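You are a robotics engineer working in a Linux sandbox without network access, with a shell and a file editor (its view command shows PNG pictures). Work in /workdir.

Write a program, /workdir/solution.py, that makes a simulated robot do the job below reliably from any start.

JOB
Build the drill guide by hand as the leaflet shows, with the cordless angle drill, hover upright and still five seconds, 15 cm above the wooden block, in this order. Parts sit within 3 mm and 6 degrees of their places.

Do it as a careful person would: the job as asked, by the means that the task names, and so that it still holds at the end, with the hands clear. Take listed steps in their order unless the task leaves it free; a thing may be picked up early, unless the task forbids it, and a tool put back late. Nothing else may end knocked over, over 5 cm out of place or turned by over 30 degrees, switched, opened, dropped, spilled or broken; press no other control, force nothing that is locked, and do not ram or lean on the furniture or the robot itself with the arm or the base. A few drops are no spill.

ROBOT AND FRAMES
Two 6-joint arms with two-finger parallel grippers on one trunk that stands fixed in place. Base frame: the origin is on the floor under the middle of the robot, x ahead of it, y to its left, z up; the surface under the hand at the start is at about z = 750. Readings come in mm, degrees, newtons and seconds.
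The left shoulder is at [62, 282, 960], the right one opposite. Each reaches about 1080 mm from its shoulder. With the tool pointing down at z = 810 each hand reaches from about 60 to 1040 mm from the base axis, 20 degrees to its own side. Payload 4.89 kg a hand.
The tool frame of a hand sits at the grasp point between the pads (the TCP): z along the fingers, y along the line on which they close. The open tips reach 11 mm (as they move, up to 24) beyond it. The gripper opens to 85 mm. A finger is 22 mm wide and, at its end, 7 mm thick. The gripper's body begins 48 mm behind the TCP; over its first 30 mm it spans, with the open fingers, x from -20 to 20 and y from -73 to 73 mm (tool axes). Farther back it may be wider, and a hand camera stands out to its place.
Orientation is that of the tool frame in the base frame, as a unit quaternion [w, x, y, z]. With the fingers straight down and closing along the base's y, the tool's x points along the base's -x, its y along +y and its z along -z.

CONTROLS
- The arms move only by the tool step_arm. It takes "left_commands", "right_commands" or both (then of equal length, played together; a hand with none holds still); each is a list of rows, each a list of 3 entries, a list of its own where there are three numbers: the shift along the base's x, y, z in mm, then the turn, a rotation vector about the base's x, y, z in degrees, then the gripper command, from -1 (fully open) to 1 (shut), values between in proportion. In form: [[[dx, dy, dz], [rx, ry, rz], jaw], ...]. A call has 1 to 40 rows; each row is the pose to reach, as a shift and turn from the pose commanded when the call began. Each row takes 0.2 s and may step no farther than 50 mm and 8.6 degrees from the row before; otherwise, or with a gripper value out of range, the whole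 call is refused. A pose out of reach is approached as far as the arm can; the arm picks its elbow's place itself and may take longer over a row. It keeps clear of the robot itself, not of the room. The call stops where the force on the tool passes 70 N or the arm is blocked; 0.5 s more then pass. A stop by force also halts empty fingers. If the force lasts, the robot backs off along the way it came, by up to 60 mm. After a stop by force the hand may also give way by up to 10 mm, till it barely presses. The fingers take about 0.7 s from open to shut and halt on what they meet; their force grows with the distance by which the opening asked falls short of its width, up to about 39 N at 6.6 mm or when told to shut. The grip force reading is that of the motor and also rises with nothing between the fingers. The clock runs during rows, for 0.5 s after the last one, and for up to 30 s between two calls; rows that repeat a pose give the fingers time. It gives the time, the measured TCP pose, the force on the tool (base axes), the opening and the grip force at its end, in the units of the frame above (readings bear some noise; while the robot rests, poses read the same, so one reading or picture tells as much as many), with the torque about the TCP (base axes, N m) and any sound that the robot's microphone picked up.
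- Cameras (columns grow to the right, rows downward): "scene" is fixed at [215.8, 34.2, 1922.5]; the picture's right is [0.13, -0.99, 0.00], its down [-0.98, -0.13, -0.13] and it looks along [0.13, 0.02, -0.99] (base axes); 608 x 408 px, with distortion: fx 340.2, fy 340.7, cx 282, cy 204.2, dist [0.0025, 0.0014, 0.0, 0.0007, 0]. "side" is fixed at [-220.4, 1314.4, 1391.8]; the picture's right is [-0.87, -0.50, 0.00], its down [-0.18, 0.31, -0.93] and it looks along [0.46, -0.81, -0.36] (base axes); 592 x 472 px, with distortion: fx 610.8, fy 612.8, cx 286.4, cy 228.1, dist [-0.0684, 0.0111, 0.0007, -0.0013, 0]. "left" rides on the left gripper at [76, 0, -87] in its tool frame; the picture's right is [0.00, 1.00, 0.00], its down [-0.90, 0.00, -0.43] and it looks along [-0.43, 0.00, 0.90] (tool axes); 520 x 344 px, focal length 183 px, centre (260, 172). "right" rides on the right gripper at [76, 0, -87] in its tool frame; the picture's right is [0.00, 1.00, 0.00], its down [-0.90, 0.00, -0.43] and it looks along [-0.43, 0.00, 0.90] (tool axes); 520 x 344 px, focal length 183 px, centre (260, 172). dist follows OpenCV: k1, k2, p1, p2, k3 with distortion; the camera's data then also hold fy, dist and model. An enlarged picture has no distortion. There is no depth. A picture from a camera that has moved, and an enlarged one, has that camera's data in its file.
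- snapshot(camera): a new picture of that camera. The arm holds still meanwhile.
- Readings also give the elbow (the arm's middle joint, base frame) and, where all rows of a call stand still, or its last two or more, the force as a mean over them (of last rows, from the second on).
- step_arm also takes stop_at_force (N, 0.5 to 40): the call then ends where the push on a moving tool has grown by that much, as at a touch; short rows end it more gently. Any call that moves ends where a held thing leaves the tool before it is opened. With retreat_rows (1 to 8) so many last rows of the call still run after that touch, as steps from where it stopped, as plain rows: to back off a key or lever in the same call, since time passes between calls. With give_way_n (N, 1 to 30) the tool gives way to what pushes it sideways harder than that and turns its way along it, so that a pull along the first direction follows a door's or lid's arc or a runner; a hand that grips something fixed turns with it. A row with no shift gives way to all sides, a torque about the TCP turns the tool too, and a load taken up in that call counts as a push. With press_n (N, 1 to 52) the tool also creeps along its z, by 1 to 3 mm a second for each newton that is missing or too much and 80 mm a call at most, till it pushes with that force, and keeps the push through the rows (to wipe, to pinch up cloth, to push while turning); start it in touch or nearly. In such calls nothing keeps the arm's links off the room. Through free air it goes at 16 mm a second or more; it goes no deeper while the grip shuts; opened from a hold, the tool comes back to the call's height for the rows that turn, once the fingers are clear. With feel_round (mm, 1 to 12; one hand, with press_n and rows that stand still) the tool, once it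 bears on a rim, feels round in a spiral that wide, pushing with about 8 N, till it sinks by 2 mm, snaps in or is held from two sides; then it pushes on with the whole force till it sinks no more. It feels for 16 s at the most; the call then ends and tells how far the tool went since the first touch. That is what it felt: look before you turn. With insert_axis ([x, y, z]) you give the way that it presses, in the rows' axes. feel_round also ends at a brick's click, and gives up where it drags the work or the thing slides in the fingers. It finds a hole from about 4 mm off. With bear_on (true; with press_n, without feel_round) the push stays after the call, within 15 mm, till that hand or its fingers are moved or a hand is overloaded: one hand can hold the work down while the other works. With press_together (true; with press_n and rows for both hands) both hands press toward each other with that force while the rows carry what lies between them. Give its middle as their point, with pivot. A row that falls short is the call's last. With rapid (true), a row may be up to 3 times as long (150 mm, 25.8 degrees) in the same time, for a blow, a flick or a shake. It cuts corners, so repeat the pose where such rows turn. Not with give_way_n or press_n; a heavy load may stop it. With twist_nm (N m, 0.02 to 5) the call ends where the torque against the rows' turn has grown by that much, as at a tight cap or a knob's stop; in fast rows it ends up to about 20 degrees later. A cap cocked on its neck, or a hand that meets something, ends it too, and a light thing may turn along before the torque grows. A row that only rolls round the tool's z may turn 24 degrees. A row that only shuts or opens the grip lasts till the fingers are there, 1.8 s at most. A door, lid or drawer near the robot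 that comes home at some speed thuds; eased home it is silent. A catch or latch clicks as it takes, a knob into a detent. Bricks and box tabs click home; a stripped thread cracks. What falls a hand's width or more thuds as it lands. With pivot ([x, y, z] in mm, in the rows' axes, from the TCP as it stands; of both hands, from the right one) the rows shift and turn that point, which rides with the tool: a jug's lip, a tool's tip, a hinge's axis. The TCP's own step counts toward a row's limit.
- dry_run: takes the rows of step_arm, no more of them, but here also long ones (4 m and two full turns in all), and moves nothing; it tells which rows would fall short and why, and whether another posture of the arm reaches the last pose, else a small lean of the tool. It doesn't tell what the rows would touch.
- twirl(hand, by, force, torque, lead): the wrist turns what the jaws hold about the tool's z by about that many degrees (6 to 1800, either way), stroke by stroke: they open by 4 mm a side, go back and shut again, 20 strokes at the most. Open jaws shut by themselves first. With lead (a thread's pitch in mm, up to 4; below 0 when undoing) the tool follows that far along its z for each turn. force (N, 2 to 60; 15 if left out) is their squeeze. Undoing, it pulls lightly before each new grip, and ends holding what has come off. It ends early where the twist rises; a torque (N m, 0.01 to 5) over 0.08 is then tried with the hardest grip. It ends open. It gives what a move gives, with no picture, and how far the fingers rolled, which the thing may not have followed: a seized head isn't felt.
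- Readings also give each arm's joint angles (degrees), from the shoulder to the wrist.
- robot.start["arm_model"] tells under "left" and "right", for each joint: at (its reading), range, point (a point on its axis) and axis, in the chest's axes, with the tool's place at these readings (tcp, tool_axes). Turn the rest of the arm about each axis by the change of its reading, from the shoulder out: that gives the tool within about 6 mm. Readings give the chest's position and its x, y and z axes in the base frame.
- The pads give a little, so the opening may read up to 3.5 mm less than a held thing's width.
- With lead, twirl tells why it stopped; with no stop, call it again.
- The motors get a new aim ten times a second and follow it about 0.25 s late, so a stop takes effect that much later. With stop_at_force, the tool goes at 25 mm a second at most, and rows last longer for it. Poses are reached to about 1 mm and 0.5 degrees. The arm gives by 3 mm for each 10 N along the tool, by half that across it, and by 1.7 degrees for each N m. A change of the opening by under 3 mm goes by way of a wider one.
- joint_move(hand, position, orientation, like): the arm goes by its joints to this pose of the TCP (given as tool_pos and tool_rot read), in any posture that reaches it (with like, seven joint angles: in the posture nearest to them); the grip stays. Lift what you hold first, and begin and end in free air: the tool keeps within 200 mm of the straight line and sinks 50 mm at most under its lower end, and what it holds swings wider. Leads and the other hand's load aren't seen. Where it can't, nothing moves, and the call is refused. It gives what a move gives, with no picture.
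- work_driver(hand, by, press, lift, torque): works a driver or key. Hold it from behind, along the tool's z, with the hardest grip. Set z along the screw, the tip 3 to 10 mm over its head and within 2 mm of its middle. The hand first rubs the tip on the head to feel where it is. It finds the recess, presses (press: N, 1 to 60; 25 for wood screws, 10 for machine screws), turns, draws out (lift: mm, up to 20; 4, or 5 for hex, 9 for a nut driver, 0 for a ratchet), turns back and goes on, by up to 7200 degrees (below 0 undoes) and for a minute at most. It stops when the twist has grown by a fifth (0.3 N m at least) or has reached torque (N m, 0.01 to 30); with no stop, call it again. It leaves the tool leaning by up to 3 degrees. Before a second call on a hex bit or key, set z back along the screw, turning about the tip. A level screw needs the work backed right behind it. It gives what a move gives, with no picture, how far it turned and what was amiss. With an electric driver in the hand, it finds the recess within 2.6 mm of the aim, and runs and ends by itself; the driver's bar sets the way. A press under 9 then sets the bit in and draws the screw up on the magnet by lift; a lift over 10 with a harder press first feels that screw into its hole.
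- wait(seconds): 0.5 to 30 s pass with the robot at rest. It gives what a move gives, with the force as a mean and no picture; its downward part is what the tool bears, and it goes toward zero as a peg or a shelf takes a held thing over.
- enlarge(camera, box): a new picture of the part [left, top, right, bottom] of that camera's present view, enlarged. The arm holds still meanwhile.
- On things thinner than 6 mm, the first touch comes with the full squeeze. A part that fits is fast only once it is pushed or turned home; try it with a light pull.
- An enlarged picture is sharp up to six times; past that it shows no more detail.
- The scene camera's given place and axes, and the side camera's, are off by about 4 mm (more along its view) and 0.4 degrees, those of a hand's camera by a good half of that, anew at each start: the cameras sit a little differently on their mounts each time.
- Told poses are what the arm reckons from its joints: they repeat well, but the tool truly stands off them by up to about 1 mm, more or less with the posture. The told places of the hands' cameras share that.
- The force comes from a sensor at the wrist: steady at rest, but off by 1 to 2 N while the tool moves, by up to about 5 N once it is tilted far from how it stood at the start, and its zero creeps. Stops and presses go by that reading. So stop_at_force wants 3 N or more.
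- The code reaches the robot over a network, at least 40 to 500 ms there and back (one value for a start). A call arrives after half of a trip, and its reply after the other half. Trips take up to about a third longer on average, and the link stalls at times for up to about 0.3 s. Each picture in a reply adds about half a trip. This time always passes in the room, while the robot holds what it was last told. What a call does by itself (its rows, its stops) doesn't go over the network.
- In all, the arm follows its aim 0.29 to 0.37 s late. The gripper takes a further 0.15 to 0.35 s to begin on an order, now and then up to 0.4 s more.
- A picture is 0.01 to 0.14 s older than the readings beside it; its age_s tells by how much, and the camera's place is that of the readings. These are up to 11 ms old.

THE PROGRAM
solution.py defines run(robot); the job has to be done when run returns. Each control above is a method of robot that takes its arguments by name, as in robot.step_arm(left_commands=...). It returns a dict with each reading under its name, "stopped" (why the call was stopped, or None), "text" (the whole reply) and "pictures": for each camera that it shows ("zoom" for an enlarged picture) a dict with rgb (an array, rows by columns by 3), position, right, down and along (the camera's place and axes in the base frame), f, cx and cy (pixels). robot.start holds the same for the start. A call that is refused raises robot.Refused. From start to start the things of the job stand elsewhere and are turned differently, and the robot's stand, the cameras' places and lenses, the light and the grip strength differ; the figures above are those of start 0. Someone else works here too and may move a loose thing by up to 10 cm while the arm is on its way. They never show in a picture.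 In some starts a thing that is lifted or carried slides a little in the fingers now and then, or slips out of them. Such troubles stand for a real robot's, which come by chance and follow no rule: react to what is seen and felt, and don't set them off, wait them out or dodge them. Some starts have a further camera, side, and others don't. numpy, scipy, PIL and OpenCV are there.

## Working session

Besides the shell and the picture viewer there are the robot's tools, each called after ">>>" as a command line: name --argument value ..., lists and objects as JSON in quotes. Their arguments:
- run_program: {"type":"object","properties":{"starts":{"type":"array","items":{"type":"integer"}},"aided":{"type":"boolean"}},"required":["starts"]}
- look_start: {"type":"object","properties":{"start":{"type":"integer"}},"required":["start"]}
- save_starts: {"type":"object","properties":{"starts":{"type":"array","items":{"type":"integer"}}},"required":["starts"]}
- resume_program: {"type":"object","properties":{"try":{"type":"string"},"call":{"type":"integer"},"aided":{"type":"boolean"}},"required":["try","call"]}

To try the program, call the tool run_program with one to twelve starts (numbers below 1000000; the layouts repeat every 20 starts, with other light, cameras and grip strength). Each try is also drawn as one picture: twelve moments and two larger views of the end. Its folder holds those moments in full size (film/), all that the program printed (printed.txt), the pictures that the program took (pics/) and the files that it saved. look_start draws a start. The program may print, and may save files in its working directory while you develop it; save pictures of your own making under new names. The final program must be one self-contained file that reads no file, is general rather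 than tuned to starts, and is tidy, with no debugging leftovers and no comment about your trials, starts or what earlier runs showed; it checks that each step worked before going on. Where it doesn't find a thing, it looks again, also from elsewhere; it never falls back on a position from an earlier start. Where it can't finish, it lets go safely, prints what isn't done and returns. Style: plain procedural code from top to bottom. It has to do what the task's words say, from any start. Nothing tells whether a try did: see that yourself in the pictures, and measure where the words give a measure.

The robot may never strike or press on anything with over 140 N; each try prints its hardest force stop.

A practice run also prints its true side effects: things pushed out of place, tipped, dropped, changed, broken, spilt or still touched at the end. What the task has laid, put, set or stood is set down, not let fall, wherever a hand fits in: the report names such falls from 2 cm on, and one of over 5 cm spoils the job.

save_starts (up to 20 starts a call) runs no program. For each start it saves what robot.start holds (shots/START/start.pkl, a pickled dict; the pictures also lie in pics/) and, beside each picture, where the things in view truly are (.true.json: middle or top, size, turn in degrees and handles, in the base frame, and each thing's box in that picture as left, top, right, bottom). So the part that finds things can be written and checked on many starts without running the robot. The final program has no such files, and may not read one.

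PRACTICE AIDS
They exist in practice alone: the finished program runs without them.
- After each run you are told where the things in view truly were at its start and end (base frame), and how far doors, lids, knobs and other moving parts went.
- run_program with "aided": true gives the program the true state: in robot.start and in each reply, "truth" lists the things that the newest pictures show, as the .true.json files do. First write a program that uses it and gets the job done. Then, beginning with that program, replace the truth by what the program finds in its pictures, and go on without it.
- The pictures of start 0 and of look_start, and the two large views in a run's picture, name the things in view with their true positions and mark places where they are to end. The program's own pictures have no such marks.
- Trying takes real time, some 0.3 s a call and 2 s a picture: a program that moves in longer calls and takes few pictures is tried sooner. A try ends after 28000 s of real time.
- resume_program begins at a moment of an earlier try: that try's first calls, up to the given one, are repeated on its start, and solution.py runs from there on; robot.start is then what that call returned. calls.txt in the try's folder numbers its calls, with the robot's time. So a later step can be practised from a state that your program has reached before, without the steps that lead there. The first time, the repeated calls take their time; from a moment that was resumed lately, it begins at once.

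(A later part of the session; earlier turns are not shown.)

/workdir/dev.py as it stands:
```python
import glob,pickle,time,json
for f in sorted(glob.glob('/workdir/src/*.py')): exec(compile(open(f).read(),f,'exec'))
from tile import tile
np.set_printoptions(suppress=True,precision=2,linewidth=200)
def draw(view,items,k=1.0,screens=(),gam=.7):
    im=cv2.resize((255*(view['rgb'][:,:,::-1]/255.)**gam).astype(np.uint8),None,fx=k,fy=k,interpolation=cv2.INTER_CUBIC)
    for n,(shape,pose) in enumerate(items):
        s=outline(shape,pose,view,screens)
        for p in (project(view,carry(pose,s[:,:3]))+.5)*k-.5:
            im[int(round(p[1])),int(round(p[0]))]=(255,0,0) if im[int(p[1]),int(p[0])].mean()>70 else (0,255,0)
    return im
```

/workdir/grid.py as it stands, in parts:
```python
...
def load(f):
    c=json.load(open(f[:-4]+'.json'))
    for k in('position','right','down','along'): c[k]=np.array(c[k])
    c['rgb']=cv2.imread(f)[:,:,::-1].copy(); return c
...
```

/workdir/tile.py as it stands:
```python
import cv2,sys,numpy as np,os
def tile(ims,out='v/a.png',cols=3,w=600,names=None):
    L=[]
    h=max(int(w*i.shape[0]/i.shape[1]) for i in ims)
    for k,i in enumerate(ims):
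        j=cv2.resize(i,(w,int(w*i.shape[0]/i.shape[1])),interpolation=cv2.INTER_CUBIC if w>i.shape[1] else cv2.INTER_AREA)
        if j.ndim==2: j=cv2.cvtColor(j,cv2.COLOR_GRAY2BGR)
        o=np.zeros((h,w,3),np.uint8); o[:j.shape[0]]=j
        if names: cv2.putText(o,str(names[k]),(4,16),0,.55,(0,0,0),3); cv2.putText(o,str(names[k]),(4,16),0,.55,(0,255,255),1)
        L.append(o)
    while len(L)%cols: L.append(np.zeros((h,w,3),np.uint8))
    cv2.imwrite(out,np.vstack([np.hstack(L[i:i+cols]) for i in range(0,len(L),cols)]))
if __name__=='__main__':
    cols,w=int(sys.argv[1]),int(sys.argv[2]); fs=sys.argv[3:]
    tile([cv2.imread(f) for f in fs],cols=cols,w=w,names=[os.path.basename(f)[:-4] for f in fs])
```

>>> run_program --starts '[20,21,23,25,26,28,31,32,33,35,37,38]' --aided true

```text
start 20: the program ran to its end; ended at 15 s after 16 calls; force stops 0; side effects: none; picture: runs/007_start20/film.png
truly, at the start (base frame, mm): guide post middle [508.0, -100.0, 773.0], turned 77.0 degrees; guide post middle [611.0, 62.0, 799.0], turned -45.0 degrees; guide bar middle [323.0, -183.0, 779.0], turned 63.0 degrees; gold drill bushing middle [475.0, 55.0, 779.0], turned -26.0 degrees; black drill bushing middle [422.0, 88.0, 779.0], turned 149.0 degrees; gold drill bushing middle [465.0, -145.0, 779.0], turned -77.0 degrees; cordless angle drill middle [728.0, 12.0, 956.0], turned -65.0 degrees; wooden block middle [556.0, 208.0, 806.0], turned 90.0 degrees; drill chuck middle [737.0, -6.0, 1074.0], turned to -0.0 degrees (shut 0.0, open 360.0); gold drill bit middle [755.0, -45.0, 1074.0], turned -35.0 degrees; drill direction switch middle [725.0, 20.0, 974.0], slid to -0.0 (shut -5.0, open 5.0); drill trigger middle [730.0, 8.0, 941.0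], slid to -0.0 (shut 0.0, open 7.0); bar clamp middle [424.0, 305.0, 681.0], turned 152.0 degrees
truly, at the end (base frame, mm): guide post middle [508.0, -100.0, 773.0], turned 77.0 degrees; guide post middle [611.0, 62.0, 799.0], turned -45.0 degrees; guide bar middle [323.0, -183.0, 779.0], turned 63.0 degrees; gold drill bushing middle [475.0, 55.0, 779.0], turned -26.0 degrees; black drill bushing middle [422.0, 88.0, 779.0], turned 149.0 degrees; gold drill bushing middle [465.0, -145.0, 779.0], turned -77.0 degrees; cordless angle drill middle [728.0, 12.0, 956.0], turned -65.0 degrees; wooden block middle [556.0, 208.0, 806.0], turned 90.0 degrees; gold drill bit middle [755.0, -45.0, 1074.0], turned -35.0 degrees; drill chuck middle [737.0, -6.0, 1074.0], turned to -0.0 degrees (shut 0.0, open 360.0); drill direction switch middle [725.0, 20.0, 974.0], slid to -0.0 (shut -5.0, open 5.0); drill trigger middle [730.0, 8.0, 941.0], slid to -0.0 (shut 0.0, open 7.0)
truly, parts that move: drill chuck turns from 0 (shut) to 360 (open) degrees: -0 at the start, -0 to -0 on the way, -0 at the end; drill direction switch slides from -5 (shut) to 5 (open) mm: -0 at the start, -0 to -0 on the way, -0 at the end; drill trigger slides from 0 (shut) to 7 (open) mm: -0 at the start, -0 to -0 on the way, -0 at the end

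start 21: the program ran to its end; ended at 16 s after 16 calls; force stops 0; side effects: none; picture: runs/007_start21/film.png
truly, at the start (base frame, mm): guide post middle [561.0, -54.0, 799.0], turned -66.0 degrees; guide post middle [672.0, 175.0, 799.0], turned 5.0 degrees; guide bar middle [319.0, 108.0, 777.0], turned -102.0 degrees; gold drill bushing middle [474.0, -104.0, 779.0], turned 36.0 degrees; black drill bushing middle [521.0, 65.0, 779.0], turned -179.0 degrees; gold drill bushing middle [596.0, 175.0, 779.0], turned 91.0 degrees; cordless angle drill middle [728.0, 62.0, 956.0], turned -65.0 degrees; wooden block middle [556.0, 258.0, 806.0], turned 90.0 degrees; gold drill bit middle [755.0, 5.0, 1074.0], turned -36.0 degrees; drill chuck middle [737.0, 44.0, 1074.0], turned to -0.0 degrees (shut 0.0, open 360.0); drill direction switch middle [725.0, 70.0, 974.0], slid to -0.0 (shut -5.0, open 5.0); drill trigger middle [730.0, 58.0, 941.0], slid to -0.0 (shut 0.0, open 7.0); bar clamp middle [424.0, 355.0, 681.0], turned 152.0 degrees; drill guide leaflet middle [603.0, 633.0, 883.0], turned -89.0 degrees; guide parts board middle [385.0, -10.0, 781.0], turned -90.0 degrees; plywood sheet middle [582.0, 41.0, 756.0], turned 90.0 degrees
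truly, at the end (base frame, mm): guide post middle [561.0, -54.0, 799.0], turned -66.0 degrees; guide post middle [672.0, 175.0, 799.0], turned 5.0 degrees; guide bar middle [319.0, 108.0, 777.0], turned -102.0 degrees; gold drill bushing middle [474.0, -104.0, 779.0], turned 36.0 degrees; black drill bushing middle [521.0, 65.0, 779.0], turned -179.0 degrees; gold drill bushing middle [596.0, 175.0, 779.0], turned 91.0 degrees; cordless angle drill middle [728.0, 62.0, 956.0], turned -65.0 degrees; wooden block middle [556.0, 258.0, 806.0], turned 90.0 degrees; drill chuck middle [737.0, 44.0, 1074.0], turned to -0.0 degrees (shut 0.0, open 360.0); gold drill bit middle [755.0, 5.0, 1074.0], turned -36.0 degrees; drill direction switch middle [725.0, 70.0, 974.0], slid to -0.0 (shut -5.0, open 5.0); drill trigger middle [730.0, 58.0, 941.0], slid to -0.0 (shut 0.0, open 7.0)
truly, parts that move: drill chuck turns from 0 (shut) to 360 (open) degrees: -0 at the start, -0 to -0 on the way, -0 at the end; drill direction switch slides from -5 (shut) to 5 (open) mm: -0 at the start, -0 to -0 on the way, -0 at the end; drill trigger slides from 0 (shut) to 7 (open) mm: -0 at the start, -0 to -0 on the way, -0 at the end

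start 23: the program ran to its end; ended at 19 s after 16 calls; force stops 0; side effects: none; picture: runs/007_start23/film.png
truly, at the start (base frame, mm): guide post middle [572.0, -21.0, 799.0], turned -52.0 degrees; guide post middle [533.0, -249.0, 799.0], turned -16.0 degrees; guide bar middle [302.0, -132.0, 773.0], turned -84.0 degrees; gold drill bushing middle [636.0, -98.0, 779.0], turned 106.0 degrees; black drill bushing middle [460.0, -262.0, 779.0], turned 46.0 degrees; gold drill bushing middle [643.0, -162.0, 779.0], turned -71.0 degrees; cordless angle drill middle [728.0, -138.0, 956.0], turned -65.0 degrees; wooden block middle [556.0, 58.0, 806.0], turned 90.0 degrees; gold drill bit middle [755.0, -195.0, 1074.0], turned -36.0 degrees; drill chuck middle [737.0, -156.0, 1074.0], turned to -0.0 degrees (shut 0.0, open 360.0); bar clamp middle [424.0, 155.0, 681.0], turned 152.0 degrees; drill direction switch middle [725.0, -130.0, 974.0], slid to -0.0 (shut -5.0, open 5.0); drill guide leaflet middle [553.0, 438.0, 883.0], turned -98.0 degrees; drill trigger middle [730.0, -142.0, 941.0], slid to -0.0 (shut 0.0, open 7.0)
truly, at the end (base frame, mm): guide post middle [572.0, -21.0, 799.0], turned -52.0 degrees; guide post middle [533.0, -249.0, 799.0], turned -16.0 degrees; guide bar middle [302.0, -132.0, 773.0], turned -84.0 degrees; gold drill bushing middle [636.0, -98.0, 779.0], turned 106.0 degrees; black drill bushing middle [460.0, -262.0, 779.0], turned 46.0 degrees; gold drill bushing middle [643.0, -162.0, 779.0], turned -71.0 degrees; cordless angle drill middle [728.0, -138.0, 956.0], turned -65.0 degrees; wooden block middle [556.0, 58.0, 806.0], turned 90.0 degrees; drill chuck middle [737.0, -156.0, 1074.0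], turned to -0.0 degrees (shut 0.0, open 360.0); gold drill bit middle [755.0, -195.0, 1074.0], turned -36.0 degrees; drill direction switch middle [725.0, -130.0, 974.0], slid to -0.0 (shut -5.0, open 5.0); drill trigger middle [730.0, -142.0, 941.0], slid to -0.0 (shut 0.0, open 7.0)
truly, parts that move: drill chuck turns from 0 (shut) to 360 (open) degrees: -0 at the start, -0 to -0 on the way, -0 at the end; drill direction switch slides from -5 (shut) to 5 (open) mm: -0 at the start, -0 to -0 on the way, -0 at the end; drill trigger slides from 0 (shut) to 7 (open) mm: -0 at the start, -0 to -0 on the way, -0 at the end

start 25: the program ran to its end; ended at 18 s after 16 calls; force stops 0; side effects: none; picture: runs/007_start25/film.png
truly, at the start (base frame, mm): guide post middle [660.0, 98.0, 799.0], turned -29.0 degrees; guide post middle [628.0, -69.0, 799.0], turned 177.0 degrees; guide bar middle [374.0, 22.0, 776.0], turned -142.0 degrees; gold drill bushing middle [711.0, -9.0, 779.0], turned 172.0 degrees; black drill bushing middle [721.0, 85.0, 779.0], turned -109.0 degrees; gold drill bushing middle [739.0, -62.0, 779.0], turned 90.0 degrees; cordless angle drill middle [806.0, -153.0, 956.0], turned -110.0 degrees; wooden block middle [823.0, 107.0, 806.0], turned 45.0 degrees; gold drill bit middle [785.0, -212.0, 1074.0], turned -80.0 degrees; drill chuck middle [800.0, -172.0, 1074.0], turned to -0.0 degrees (shut 0.0, open 360.0); drill direction switch middle [809.0, -145.0, 974.0], slid to -0.0 (shut -5.0, open 5.0); drill trigger middle [805.0, -157.0, 941.0], slid to -0.0 (shut 0.0, open 7.0); guide parts board middle [513.0, 39.0, 781.0], turned -135.0 degrees
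truly, at the end (base frame, mm): guide post middle [660.0, 98.0, 799.0], turned -29.0 degrees; guide post middle [628.0, -69.0, 799.0], turned 177.0 degrees; guide bar middle [374.0, 22.0, 776.0], turned -142.0 degrees; gold drill bushing middle [711.0, -9.0, 779.0], turned 172.0 degrees; black drill bushing middle [721.0, 85.0, 779.0], turned -109.0 degrees; gold drill bushing middle [739.0, -62.0, 779.0], turned 90.0 degrees; cordless angle drill middle [806.0, -153.0, 956.0], turned -110.0 degrees; wooden block middle [823.0, 107.0, 806.0], turned 45.0 degrees; gold drill bit middle [785.0, -212.0, 1074.0], turned -80.0 degrees; drill chuck middle [800.0, -172.0, 1074.0], turned to -0.0 degrees (shut 0.0, open 360.0); drill direction switch middle [809.0, -145.0, 974.0], slid to -0.0 (shut -5.0, open 5.0); drill trigger middle [805.0, -157.0, 941.0], slid to -0.0 (shut 0.0, open 7.0)
truly, parts that move: drill chuck turns from 0 (shut) to 360 (open) degrees: -0 at the start, -0 to -0 on the way, -0 at the end; drill direction switch slides from -5 (shut) to 5 (open) mm: -0 at the start, -0 to -0 on the way, -0 at the end; drill trigger slides from 0 (shut) to 7 (open) mm: -0 at the start, -0 to -0 on the way, -0 at the end

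start 26: the program ran to its end; ended at 19 s after 16 calls; force stops 0; side effects: none; picture: runs/007_start26/film.png
truly, at the start (base frame, mm): guide post middle [484.0, -34.0, 799.0], turned -2.0 degrees; guide post middle [501.0, 114.0, 773.0], turned 90.0 degrees; guide bar middle [320.0, 44.0, 781.0], turned 118.0 degrees; gold drill bushing middle [490.0, 192.0, 779.0], turned -165.0 degrees; black drill bushing middle [500.0, 16.0, 779.0], turned -80.0 degrees; gold drill bushing middle [691.0, -31.0, 779.0], turned 15.0 degrees; cordless angle drill middle [728.0, 62.0, 956.0], turned -65.0 degrees; wooden block middle [701.0, 246.0, 806.0], turned -77.0 degrees; gold drill bit middle [755.0, 5.0, 1074.0], turned -37.0 degrees; drill chuck middle [737.0, 44.0, 1074.0], turned to -0.0 degrees (shut 0.0, open 360.0); drill direction switch middle [725.0, 70.0, 974.0], slid to -0.0 (shut -5.0, open 5.0); drill trigger middle [730.0, 58.0, 941.0], slid to -0.0 (shut 0.0, open 7.0); bar clamp middle [424.0, 355.0, 681.0], turned 152.0 degrees; guide parts board middle [385.0, -10.0, 781.0], turned -90.0 degrees; plywood sheet middle [582.0, 41.0, 756.0], turned 90.0 degrees; drill guide leaflet middle [560.0, 621.0, 883.0], turned -95.0 degrees
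truly, at the end (base frame, mm): guide post middle [484.0, -34.0, 799.0], turned -2.0 degrees; guide post middle [501.0, 114.0, 773.0], turned 90.0 degrees; guide bar middle [320.0, 44.0, 781.0], turned 118.0 degrees; gold drill bushing middle [490.0, 192.0, 779.0], turned -165.0 degrees; black drill bushing middle [500.0, 16.0, 779.0], turned -80.0 degrees; gold drill bushing middle [691.0, -31.0, 779.0], turned 15.0 degrees; cordless angle drill middle [728.0, 62.0, 956.0], turned -65.0 degrees; wooden block middle [701.0, 246.0, 806.0], turned -77.0 degrees; drill chuck middle [737.0, 44.0, 1074.0], turned to -0.0 degrees (shut 0.0, open 360.0); gold drill bit middle [755.0, 5.0, 1074.0], turned -37.0 degrees; drill direction switch middle [725.0, 70.0, 974.0], slid to -0.0 (shut -5.0, open 5.0); drill trigger middle [730.0, 58.0, 941.0], slid to -0.0 (shut 0.0, open 7.0)
truly, parts that move: drill chuck turns from 0 (shut) to 360 (open) degrees: -0 at the start, -0 to -0 on the way, -0 at the end; drill direction switch slides from -5 (shut) to 5 (open) mm: -0 at the start, -0 to -0 on the way, -0 at the end; drill trigger slides from 0 (shut) to 7 (open) mm: -0 at the start, -0 to -0 on the way, -0 at the end; sliding clamp jaw slides from 0 (shut) to 135 (open) mm: 41.7 at the start, 41.7 to 41.7 on the way, 41.7 at the end

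start 28: the program ran to its end; ended at 14 s after 16 calls; force stops 0; side effects: none; picture: runs/007_start28/film.png
truly, at the start (base frame, mm): guide post middle [537.0, -24.0, 799.0], turned 63.0 degrees; guide post middle [445.0, -36.0, 799.0], turned -139.0 degrees; guide bar middle [266.0, -275.0, 775.0], turned 104.0 degrees; gold drill bushing middle [623.0, -211.0, 779.0], turned -102.0 degrees; black drill bushing middle [420.0, -176.0, 779.0], turned -155.0 degrees; gold drill bushing middle [501.0, -263.0, 779.0], turned 140.0 degrees; cordless angle drill middle [678.0, -88.0, 956.0], turned -65.0 degrees; wooden block middle [506.0, 108.0, 806.0], turned 90.0 degrees; gold drill bit middle [705.0, -145.0, 1074.0], turned -35.0 degrees; drill chuck middle [687.0, -106.0, 1074.0], turned to -0.0 degrees (shut 0.0, open 360.0); drill direction switch middle [675.0, -80.0, 974.0], slid to -0.0 (shut -5.0, open 5.0); bar clamp middle [374.0, 205.0, 681.0], turned 152.0 degrees; guide parts board middle [335.0, -160.0, 781.0], turned -90.0 degrees; two amp-hour battery pack middle [679.0, -90.0, 798.0], turned -65.0 degrees; plywood sheet middle [532.0, -109.0, 756.0], turned 90.0 degrees
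truly, at the end (base frame, mm): guide post middle [537.0, -24.0, 799.0], turned 63.0 degrees; guide post middle [445.0, -36.0, 799.0], turned -139.0 degrees; guide bar middle [266.0, -275.0, 775.0], turned 104.0 degrees; gold drill bushing middle [623.0, -211.0, 779.0], turned -102.0 degrees; black drill bushing middle [420.0, -176.0, 779.0], turned -155.0 degrees; gold drill bushing middle [501.0, -263.0, 779.0], turned 140.0 degrees; cordless angle drill middle [678.0, -88.0, 956.0], turned -65.0 degrees; wooden block middle [506.0, 108.0, 806.0], turned 90.0 degrees; gold drill bit middle [705.0, -145.0, 1074.0], turned -35.0 degrees; drill chuck middle [687.0, -106.0, 1074.0], turned to -0.0 degrees (shut 0.0, open 360.0); drill direction switch middle [675.0, -80.0, 974.0], slid to -0.0 (shut -5.0, open 5.0)
truly, parts that move: drill chuck turns from 0 (shut) to 360 (open) degrees: -0 at the start, -0 to -0 on the way, -0 at the end; drill direction switch slides from -5 (shut) to 5 (open) mm: -0 at the start, -0 to -0 on the way, -0 at the end; drill trigger slides from 0 (shut) to 7 (open) mm: -0 at the start, -0 to -0 on the way, -0 at the end

start 31: the program ran to its end; ended at 18 s after 16 calls; force stops 0; side effects: none; picture: runs/007_start31/film.png
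truly, at the start (base frame, mm): guide post middle [526.0, -116.0, 799.0], turned 55.0 degrees; guide post middle [579.0, -279.0, 799.0], turned -104.0 degrees; guide bar middle [289.0, -188.0, 785.0], turned 109.0 degrees; gold drill bushing middle [515.0, -227.0, 779.0], turned -59.0 degrees; black drill bushing middle [572.0, -64.0, 779.0], turned 126.0 degrees; gold drill bushing middle [406.0, -365.0, 771.0], turned -18.0 degrees; cordless angle drill middle [678.0, -137.0, 956.0], turned -65.0 degrees; wooden block middle [506.0, 58.0, 806.0], turned 90.0 degrees; gold drill bit middle [705.0, -195.0, 1074.0], turned -36.0 degrees; drill chuck middle [687.0, -156.0, 1074.0], turned to -0.0 degrees (shut 0.0, open 360.0); drill direction switch middle [675.0, -130.0, 974.0], slid to -0.0 (shut -5.0, open 5.0); drill trigger middle [680.0, -141.0, 941.0], slid to -0.0 (shut 0.0, open 7.0); bar clamp middle [374.0, 155.0, 681.0], turned 152.0 degrees; two amp-hour battery pack middle [679.0, -140.0, 798.0], turned -65.0 degrees
truly, at the end (base frame, mm): guide post middle [526.0, -116.0, 799.0], turned 55.0 degrees; guide post middle [579.0, -279.0, 799.0], turned -104.0 degrees; guide bar middle [289.0, -188.0, 785.0], turned 109.0 degrees; gold drill bushing middle [515.0, -227.0, 779.0], turned -59.0 degrees; black drill bushing middle [572.0, -64.0, 779.0], turned 126.0 degrees; gold drill bushing middle [406.0, -365.0, 771.0], turned -18.0 degrees; cordless angle drill middle [678.0, -137.0, 956.0], turned -65.0 degrees; wooden block middle [506.0, 58.0, 806.0], turned 90.0 degrees; drill chuck middle [687.0, -156.0, 1074.0], turned to -0.0 degrees (shut 0.0, open 360.0); gold drill bit middle [705.0, -195.0, 1074.0], turned -36.0 degrees; drill direction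 switch middle [675.0, -130.0, 974.0], slid to -0.0 (shut -5.0, open 5.0); drill trigger middle [680.0, -141.0, 941.0], slid to -0.0 (shut 0.0, open 7.0)
truly, parts that move: drill chuck turns from 0 (shut) to 360 (open) degrees: -0 at the start, -0 to -0 on the way, -0 at the end; drill direction switch slides from -5 (shut) to 5 (open) mm: -0 at the start, -0 to -0 on the way, -0 at the end; drill trigger slides from 0 (shut) to 7 (open) mm: -0 at the start, -0 to -0 on the way, -0 at the end

start 32: the program ran to its end; ended at 14 s after 16 calls; force stops 0; side effects: none; picture: runs/007_start32/film.png
truly, at the start (base frame, mm): guide post middle [587.0, 16.0, 799.0], turned -179.0 degrees; guide post middle [549.0, 116.0, 799.0], turned -124.0 degrees; guide bar middle [335.0, -172.0, 779.0], turned 76.0 degrees; gold drill bushing middle [645.0, -132.0, 779.0], turned -57.0 degrees; black drill bushing middle [506.0, -231.0, 779.0], turned -32.0 degrees; gold drill bushing middle [688.0, -89.0, 779.0], turned 176.0 degrees; cordless angle drill middle [728.0, 13.0, 956.0], turned -65.0 degrees; wooden block middle [556.0, 208.0, 806.0], turned 90.0 degrees; drill chuck middle [737.0, -6.0, 1074.0], turned to -0.0 degrees (shut 0.0, open 360.0); gold drill bit middle [755.0, -45.0, 1074.0], turned -35.0 degrees; drill direction switch middle [725.0, 20.0, 974.0], slid to -0.0 (shut -5.0, open 5.0); drill trigger middle [730.0, 9.0, 941.0], slid to -0.0 (shut 0.0, open 7.0); bar clamp middle [424.0, 305.0, 681.0], turned 152.0 degrees; plywood sheet middle [582.0, -8.0, 756.0], turned 90.0 degrees; two amp-hour battery pack middle [729.0, 10.0, 798.0], turned -65.0 degrees
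truly, at the end (base frame, mm): guide post middle [587.0, 16.0, 799.0], turned -179.0 degrees; guide post middle [549.0, 116.0, 799.0], turned -124.0 degrees; guide bar middle [335.0, -172.0, 779.0], turned 76.0 degrees; gold drill bushing middle [645.0, -132.0, 779.0], turned -57.0 degrees; black drill bushing middle [506.0, -231.0, 779.0], turned -32.0 degrees; gold drill bushing middle [688.0, -89.0, 779.0], turned 176.0 degrees; cordless angle drill middle [728.0, 13.0, 956.0], turned -65.0 degrees; wooden block middle [556.0, 208.0, 806.0], turned 90.0 degrees; gold drill bit middle [755.0, -45.0, 1074.0], turned -35.0 degrees; drill chuck middle [737.0, -6.0, 1074.0], turned to -0.0 degrees (shut 0.0, open 360.0); drill direction switch middle [725.0, 20.0, 974.0], slid to -0.0 (shut -5.0, open 5.0); drill trigger middle [730.0, 9.0, 941.0], slid to -0.0 (shut 0.0, open 7.0)
truly, parts that move: drill chuck turns from 0 (shut) to 360 (open) degrees: -0 at the start, -0 to -0 on the way, -0 at the end; drill direction switch slides from -5 (shut) to 5 (open) mm: -0 at the start, -0 to -0 on the way, -0 at the end; drill trigger slides from 0 (shut) to 7 (open) mm: -0 at the start, -0 to -0 on the way, -0 at the end

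start 33: the program ran to its end; ended at 14 s after 16 calls; force stops 0; side effects: none; picture: runs/007_start33/film.png
truly, at the start (base frame, mm): guide post middle [382.0, -163.0, 799.0], turned 73.0 degrees; guide post middle [427.0, 12.0, 799.0], turned -45.0 degrees; guide bar middle [262.0, -35.0, 779.0], turned 95.0 degrees; gold drill bushing middle [560.0, 116.0, 779.0], turned -50.0 degrees; black drill bushing middle [494.0, 122.0, 779.0], turned 124.0 degrees; gold drill bushing middle [467.0, -12.0, 779.0], turned -173.0 degrees; cordless angle drill middle [678.0, 62.0, 956.0], turned -65.0 degrees; wooden block middle [455.0, 207.0, 806.0], turned -92.0 degrees; drill chuck middle [687.0, 44.0, 1074.0], turned to -0.0 degrees (shut 0.0, open 360.0); drill direction switch middle [675.0, 70.0, 974.0], slid to -0.0 (shut -5.0, open 5.0); gold drill bit middle [705.0, 5.0, 1074.0], turned -34.0 degrees; drill trigger middle [680.0, 58.0, 941.0], slid to -0.0 (shut 0.0, open 7.0); bar clamp middle [374.0, 355.0, 681.0], turned 152.0 degrees; two amp-hour battery pack middle [679.0, 60.0, 798.0], turned -65.0 degrees; plywood sheet middle [532.0, 41.0, 756.0], turned 90.0 degrees; guide parts board middle [335.0, -10.0, 781.0], turned -90.0 degrees
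truly, at the end (base frame, mm): guide post middle [382.0, -163.0, 799.0], turned 73.0 degrees; guide post middle [427.0, 12.0, 799.0], turned -45.0 degrees; guide bar middle [262.0, -35.0, 779.0], turned 95.0 degrees; gold drill bushing middle [560.0, 116.0, 779.0], turned -50.0 degrees; black drill bushing middle [494.0, 122.0, 779.0], turned 124.0 degrees; gold drill bushing middle [467.0, -12.0, 779.0], turned -173.0 degrees; cordless angle drill middle [678.0, 62.0, 956.0], turned -65.0 degrees; wooden block middle [455.0, 207.0, 806.0], turned -92.0 degrees; drill chuck middle [687.0, 44.0, 1074.0], turned to -0.0 degrees (shut 0.0, open 360.0); gold drill bit middle [705.0, 5.0, 1074.0], turned -34.0 degrees; drill direction switch middle [675.0, 70.0, 974.0], slid to -0.0 (shut -5.0, open 5.0); drill trigger middle [680.0, 58.0, 941.0], slid to -0.0 (shut 0.0, open 7.0)
truly, parts that move: drill chuck turns from 0 (shut) to 360 (open) degrees: -0 at the start, -0 to -0 on the way, -0 at the end; drill direction switch slides from -5 (shut) to 5 (open) mm: -0 at the start, -0 to -0 on the way, -0 at the end; drill trigger slides from 0 (shut) to 7 (open) mm: -0 at the start, -0 to -0 on the way, -0 at the end

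start 35: the program ran to its end; ended at 19 s after 16 calls; force stops 0; side effects: none; picture: runs/007_start35/film.png
truly, at the start (base frame, mm): guide post middle [569.0, -99.0, 799.0], turned -146.0 degrees; guide post middle [537.0, -265.0, 799.0], turned 26.0 degrees; guide bar middle [298.0, -11.0, 772.0], turned 98.0 degrees; gold drill bushing middle [620.0, -198.0, 779.0], turned -6.0 degrees; black drill bushing middle [467.0, -10.0, 779.0], turned -22.0 degrees; gold drill bushing middle [576.0, -148.0, 779.0], turned 46.0 degrees; cordless angle drill middle [728.0, -38.0, 956.0], turned -65.0 degrees; wooden block middle [585.0, 110.0, 806.0], turned -85.0 degrees; gold drill bit middle [755.0, -95.0, 1074.0], turned -35.0 degrees; drill chuck middle [737.0, -56.0, 1074.0], turned to -0.0 degrees (shut 0.0, open 360.0); drill direction switch middle [725.0, -30.0, 974.0], slid to -0.0 (shut -5.0, open 5.0); drill trigger middle [730.0, -42.0, 941.0], slid to -0.0 (shut 0.0, open 7.0); drill guide leaflet middle [563.0, 557.0, 883.0], turned -80.0 degrees; bar clamp middle [424.0, 255.0, 681.0], turned 152.0 degrees; masking tape strip middle [802.0, 359.0, 750.0], turned 170.0 degrees; guide parts board middle [385.0, -110.0, 781.0], turned -90.0 degrees
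truly, at the end (base frame, mm): guide post middle [569.0, -99.0, 799.0], turned -146.0 degrees; guide post middle [537.0, -265.0, 799.0], turned 26.0 degrees; guide bar middle [298.0, -11.0, 772.0], turned 98.0 degrees; gold drill bushing middle [620.0, -198.0, 779.0], turned -6.0 degrees; black drill bushing middle [467.0, -10.0, 779.0], turned -22.0 degrees; gold drill bushing middle [576.0, -148.0, 779.0], turned 46.0 degrees; cordless angle drill middle [728.0, -38.0, 956.0], turned -65.0 degrees; wooden block middle [585.0, 110.0, 806.0], turned -85.0 degrees; gold drill bit middle [755.0, -95.0, 1074.0], turned -35.0 degrees; drill chuck middle [737.0, -56.0, 1074.0], turned to -0.0 degrees (shut 0.0, open 360.0); drill direction switch middle [725.0, -30.0, 974.0], slid to -0.0 (shut -5.0, open 5.0)
truly, parts that move: drill chuck turns from 0 (shut) to 360 (open) degrees: -0 at the start, -0 to -0 on the way, -0 at the end; drill direction switch slides from -5 (shut) to 5 (open) mm: -0 at the start, -0 to -0 on the way, -0 at the end; drill trigger slides from 0 (shut) to 7 (open) mm: -0 at the start, -0 to -0 on the way, -0 at the end

start 37: the program ran to its end; ended at 19 s after 16 calls; force stops 0; side effects: none; picture: runs/007_start37/film.png
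truly, at the start (base frame, mm): guide post middle [534.0, 4.0, 799.0], turned 124.0 degrees; guide post middle [638.0, 48.0, 799.0], turned 16.0 degrees; guide bar middle [331.0, 42.0, 785.0], turned -77.0 degrees; gold drill bushing middle [586.0, 45.0, 779.0], turned -42.0 degrees; black drill bushing middle [484.0, -101.0, 779.0], turned -114.0 degrees; gold drill bushing middle [626.0, -27.0, 779.0], turned 147.0 degrees; cordless angle drill middle [728.0, 63.0, 956.0], turned -65.0 degrees; wooden block middle [556.0, 258.0, 806.0], turned 90.0 degrees; gold drill bit middle [755.0, 5.0, 1074.0], turned -36.0 degrees; drill chuck middle [737.0, 44.0, 1074.0], turned to 0.0 degrees (shut 0.0, open 360.0); drill direction switch middle [725.0, 70.0, 974.0], slid to -0.0 (shut -5.0, open 5.0); drill trigger middle [730.0, 59.0, 941.0], slid to -0.0 (shut 0.0, open 7.0); guide parts board middle [385.0, -10.0, 781.0], turned -90.0 degrees; plywood sheet middle [581.0, 42.0, 756.0], turned 90.0 degrees; masking tape strip middle [801.0, 459.0, 750.0], turned 170.0 degrees; bar clamp middle [424.0, 355.0, 681.0], turned 152.0 degrees
truly, at the end (base frame, mm): guide post middle [534.0, 4.0, 799.0], turned 124.0 degrees; guide post middle [638.0, 48.0, 799.0], turned 16.0 degrees; guide bar middle [331.0, 42.0, 785.0], turned -77.0 degrees; gold drill bushing middle [586.0, 45.0, 779.0], turned -42.0 degrees; black drill bushing middle [484.0, -101.0, 779.0], turned -114.0 degrees; gold drill bushing middle [626.0, -27.0, 779.0], turned 147.0 degrees; cordless angle drill middle [728.0, 63.0, 956.0], turned -65.0 degrees; wooden block middle [556.0, 258.0, 806.0], turned 90.0 degrees; drill chuck middle [737.0, 44.0, 1074.0], turned to 0.0 degrees (shut 0.0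, open 360.0); gold drill bit middle [755.0, 5.0, 1074.0], turned -36.0 degrees; drill direction switch middle [725.0, 70.0, 974.0], slid to -0.0 (shut -5.0, open 5.0); drill trigger middle [730.0, 59.0, 941.0], slid to -0.0 (shut 0.0, open 7.0)
truly, parts that move: drill chuck turns from 0 (shut) to 360 (open) degrees: 0 at the start, 0 to 0 on the way, 0 at the end; drill direction switch slides from -5 (shut) to 5 (open) mm: -0 at the start, -0 to -0 on the way, -0 at the end; drill trigger slides from 0 (shut) to 7 (open) mm: -0 at the start, -0 to -0 on the way, -0 at the end

start 38: the program ran to its end; ended at 15 s after 16 calls; force stops 0; side effects: none; picture: runs/007_start38/film.png
truly, at the start (base frame, mm): guide post middle [618.0, -103.0, 799.0], turned -169.0 degrees; guide post middle [524.0, -83.0, 799.0], turned 115.0 degrees; guide bar middle [285.0, 54.0, 779.0], turned -92.0 degrees; gold drill bushing middle [377.0, -195.0, 779.0], turned 93.0 degrees; black drill bushing middle [442.0, -182.0, 779.0], turned 28.0 degrees; gold drill bushing middle [361.0, 80.0, 779.0], turned 18.0 degrees; cordless angle drill middle [678.0, 13.0, 956.0], turned -65.0 degrees; wooden block middle [569.0, 150.0, 806.0], turned 91.0 degrees; drill direction switch middle [675.0, 20.0, 974.0], slid to -0.0 (shut -5.0, open 5.0); drill chuck middle [687.0, -6.0, 1074.0], turned to -0.0 degrees (shut 0.0, open 360.0); gold drill bit middle [705.0, -45.0, 1074.0], turned -36.0 degrees; drill trigger middle [680.0, 9.0, 941.0], slid to -0.0 (shut 0.0, open 7.0); bar clamp middle [374.0, 305.0, 681.0], turned 152.0 degrees; two amp-hour battery pack middle [679.0, 10.0, 798.0], turned -65.0 degrees; plywood sheet middle [532.0, -8.0,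 756.0], turned 90.0 degrees; masking tape strip middle [751.0, 409.0, 750.0], turned 170.0 degrees
truly, at the end (base frame, mm): guide post middle [618.0, -103.0, 799.0], turned -169.0 degrees; guide post middle [524.0, -83.0, 799.0], turned 115.0 degrees; guide bar middle [285.0, 54.0, 779.0], turned -92.0 degrees; gold drill bushing middle [377.0, -195.0, 779.0], turned 93.0 degrees; black drill bushing middle [442.0, -182.0, 779.0], turned 28.0 degrees; gold drill bushing middle [361.0, 80.0, 779.0], turned 18.0 degrees; cordless angle drill middle [678.0, 13.0, 956.0], turned -65.0 degrees; wooden block middle [569.0, 150.0, 806.0], turned 91.0 degrees; gold drill bit middle [705.0, -45.0, 1074.0], turned -36.0 degrees; drill chuck middle [687.0, -6.0, 1074.0], turned to -0.0 degrees (shut 0.0, open 360.0); drill direction switch middle [675.0, 20.0, 974.0], slid to -0.0 (shut -5.0, open 5.0); drill trigger middle [680.0, 9.0, 941.0], slid to -0.0 (shut 0.0, open 7.0)
truly, parts that move: drill direction switch slides from -5 (shut) to 5 (open) mm: -0 at the start, -0 to -0 on the way, -0 at the end; drill chuck turns from 0 (shut) to 360 (open) degrees: -0 at the start, -0 to -0 on the way, -0 at the end; drill trigger slides from 0 (shut) to 7 (open) mm: -0 at the start, -0 to -0 on the way, -0 at the end
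```

```bash
cd /workdir; cat > t4.py <<'E'
from dev import *
ims=[];N=[]
for f in sorted(glob.glob('runs/*_start[23]?/log.pkl')):
    D=pickle.load(open(f,'rb')); W=[v for v in D['log'] if v['tag']=='wide']; ims.append(W[2+len(ims)%2]['rgb'][:,:,::-1]); N.append(f[5:16])
tile(ims,cols=3,w=520,names=N)
E
python3 t4.py
```

```text
(no output)
```

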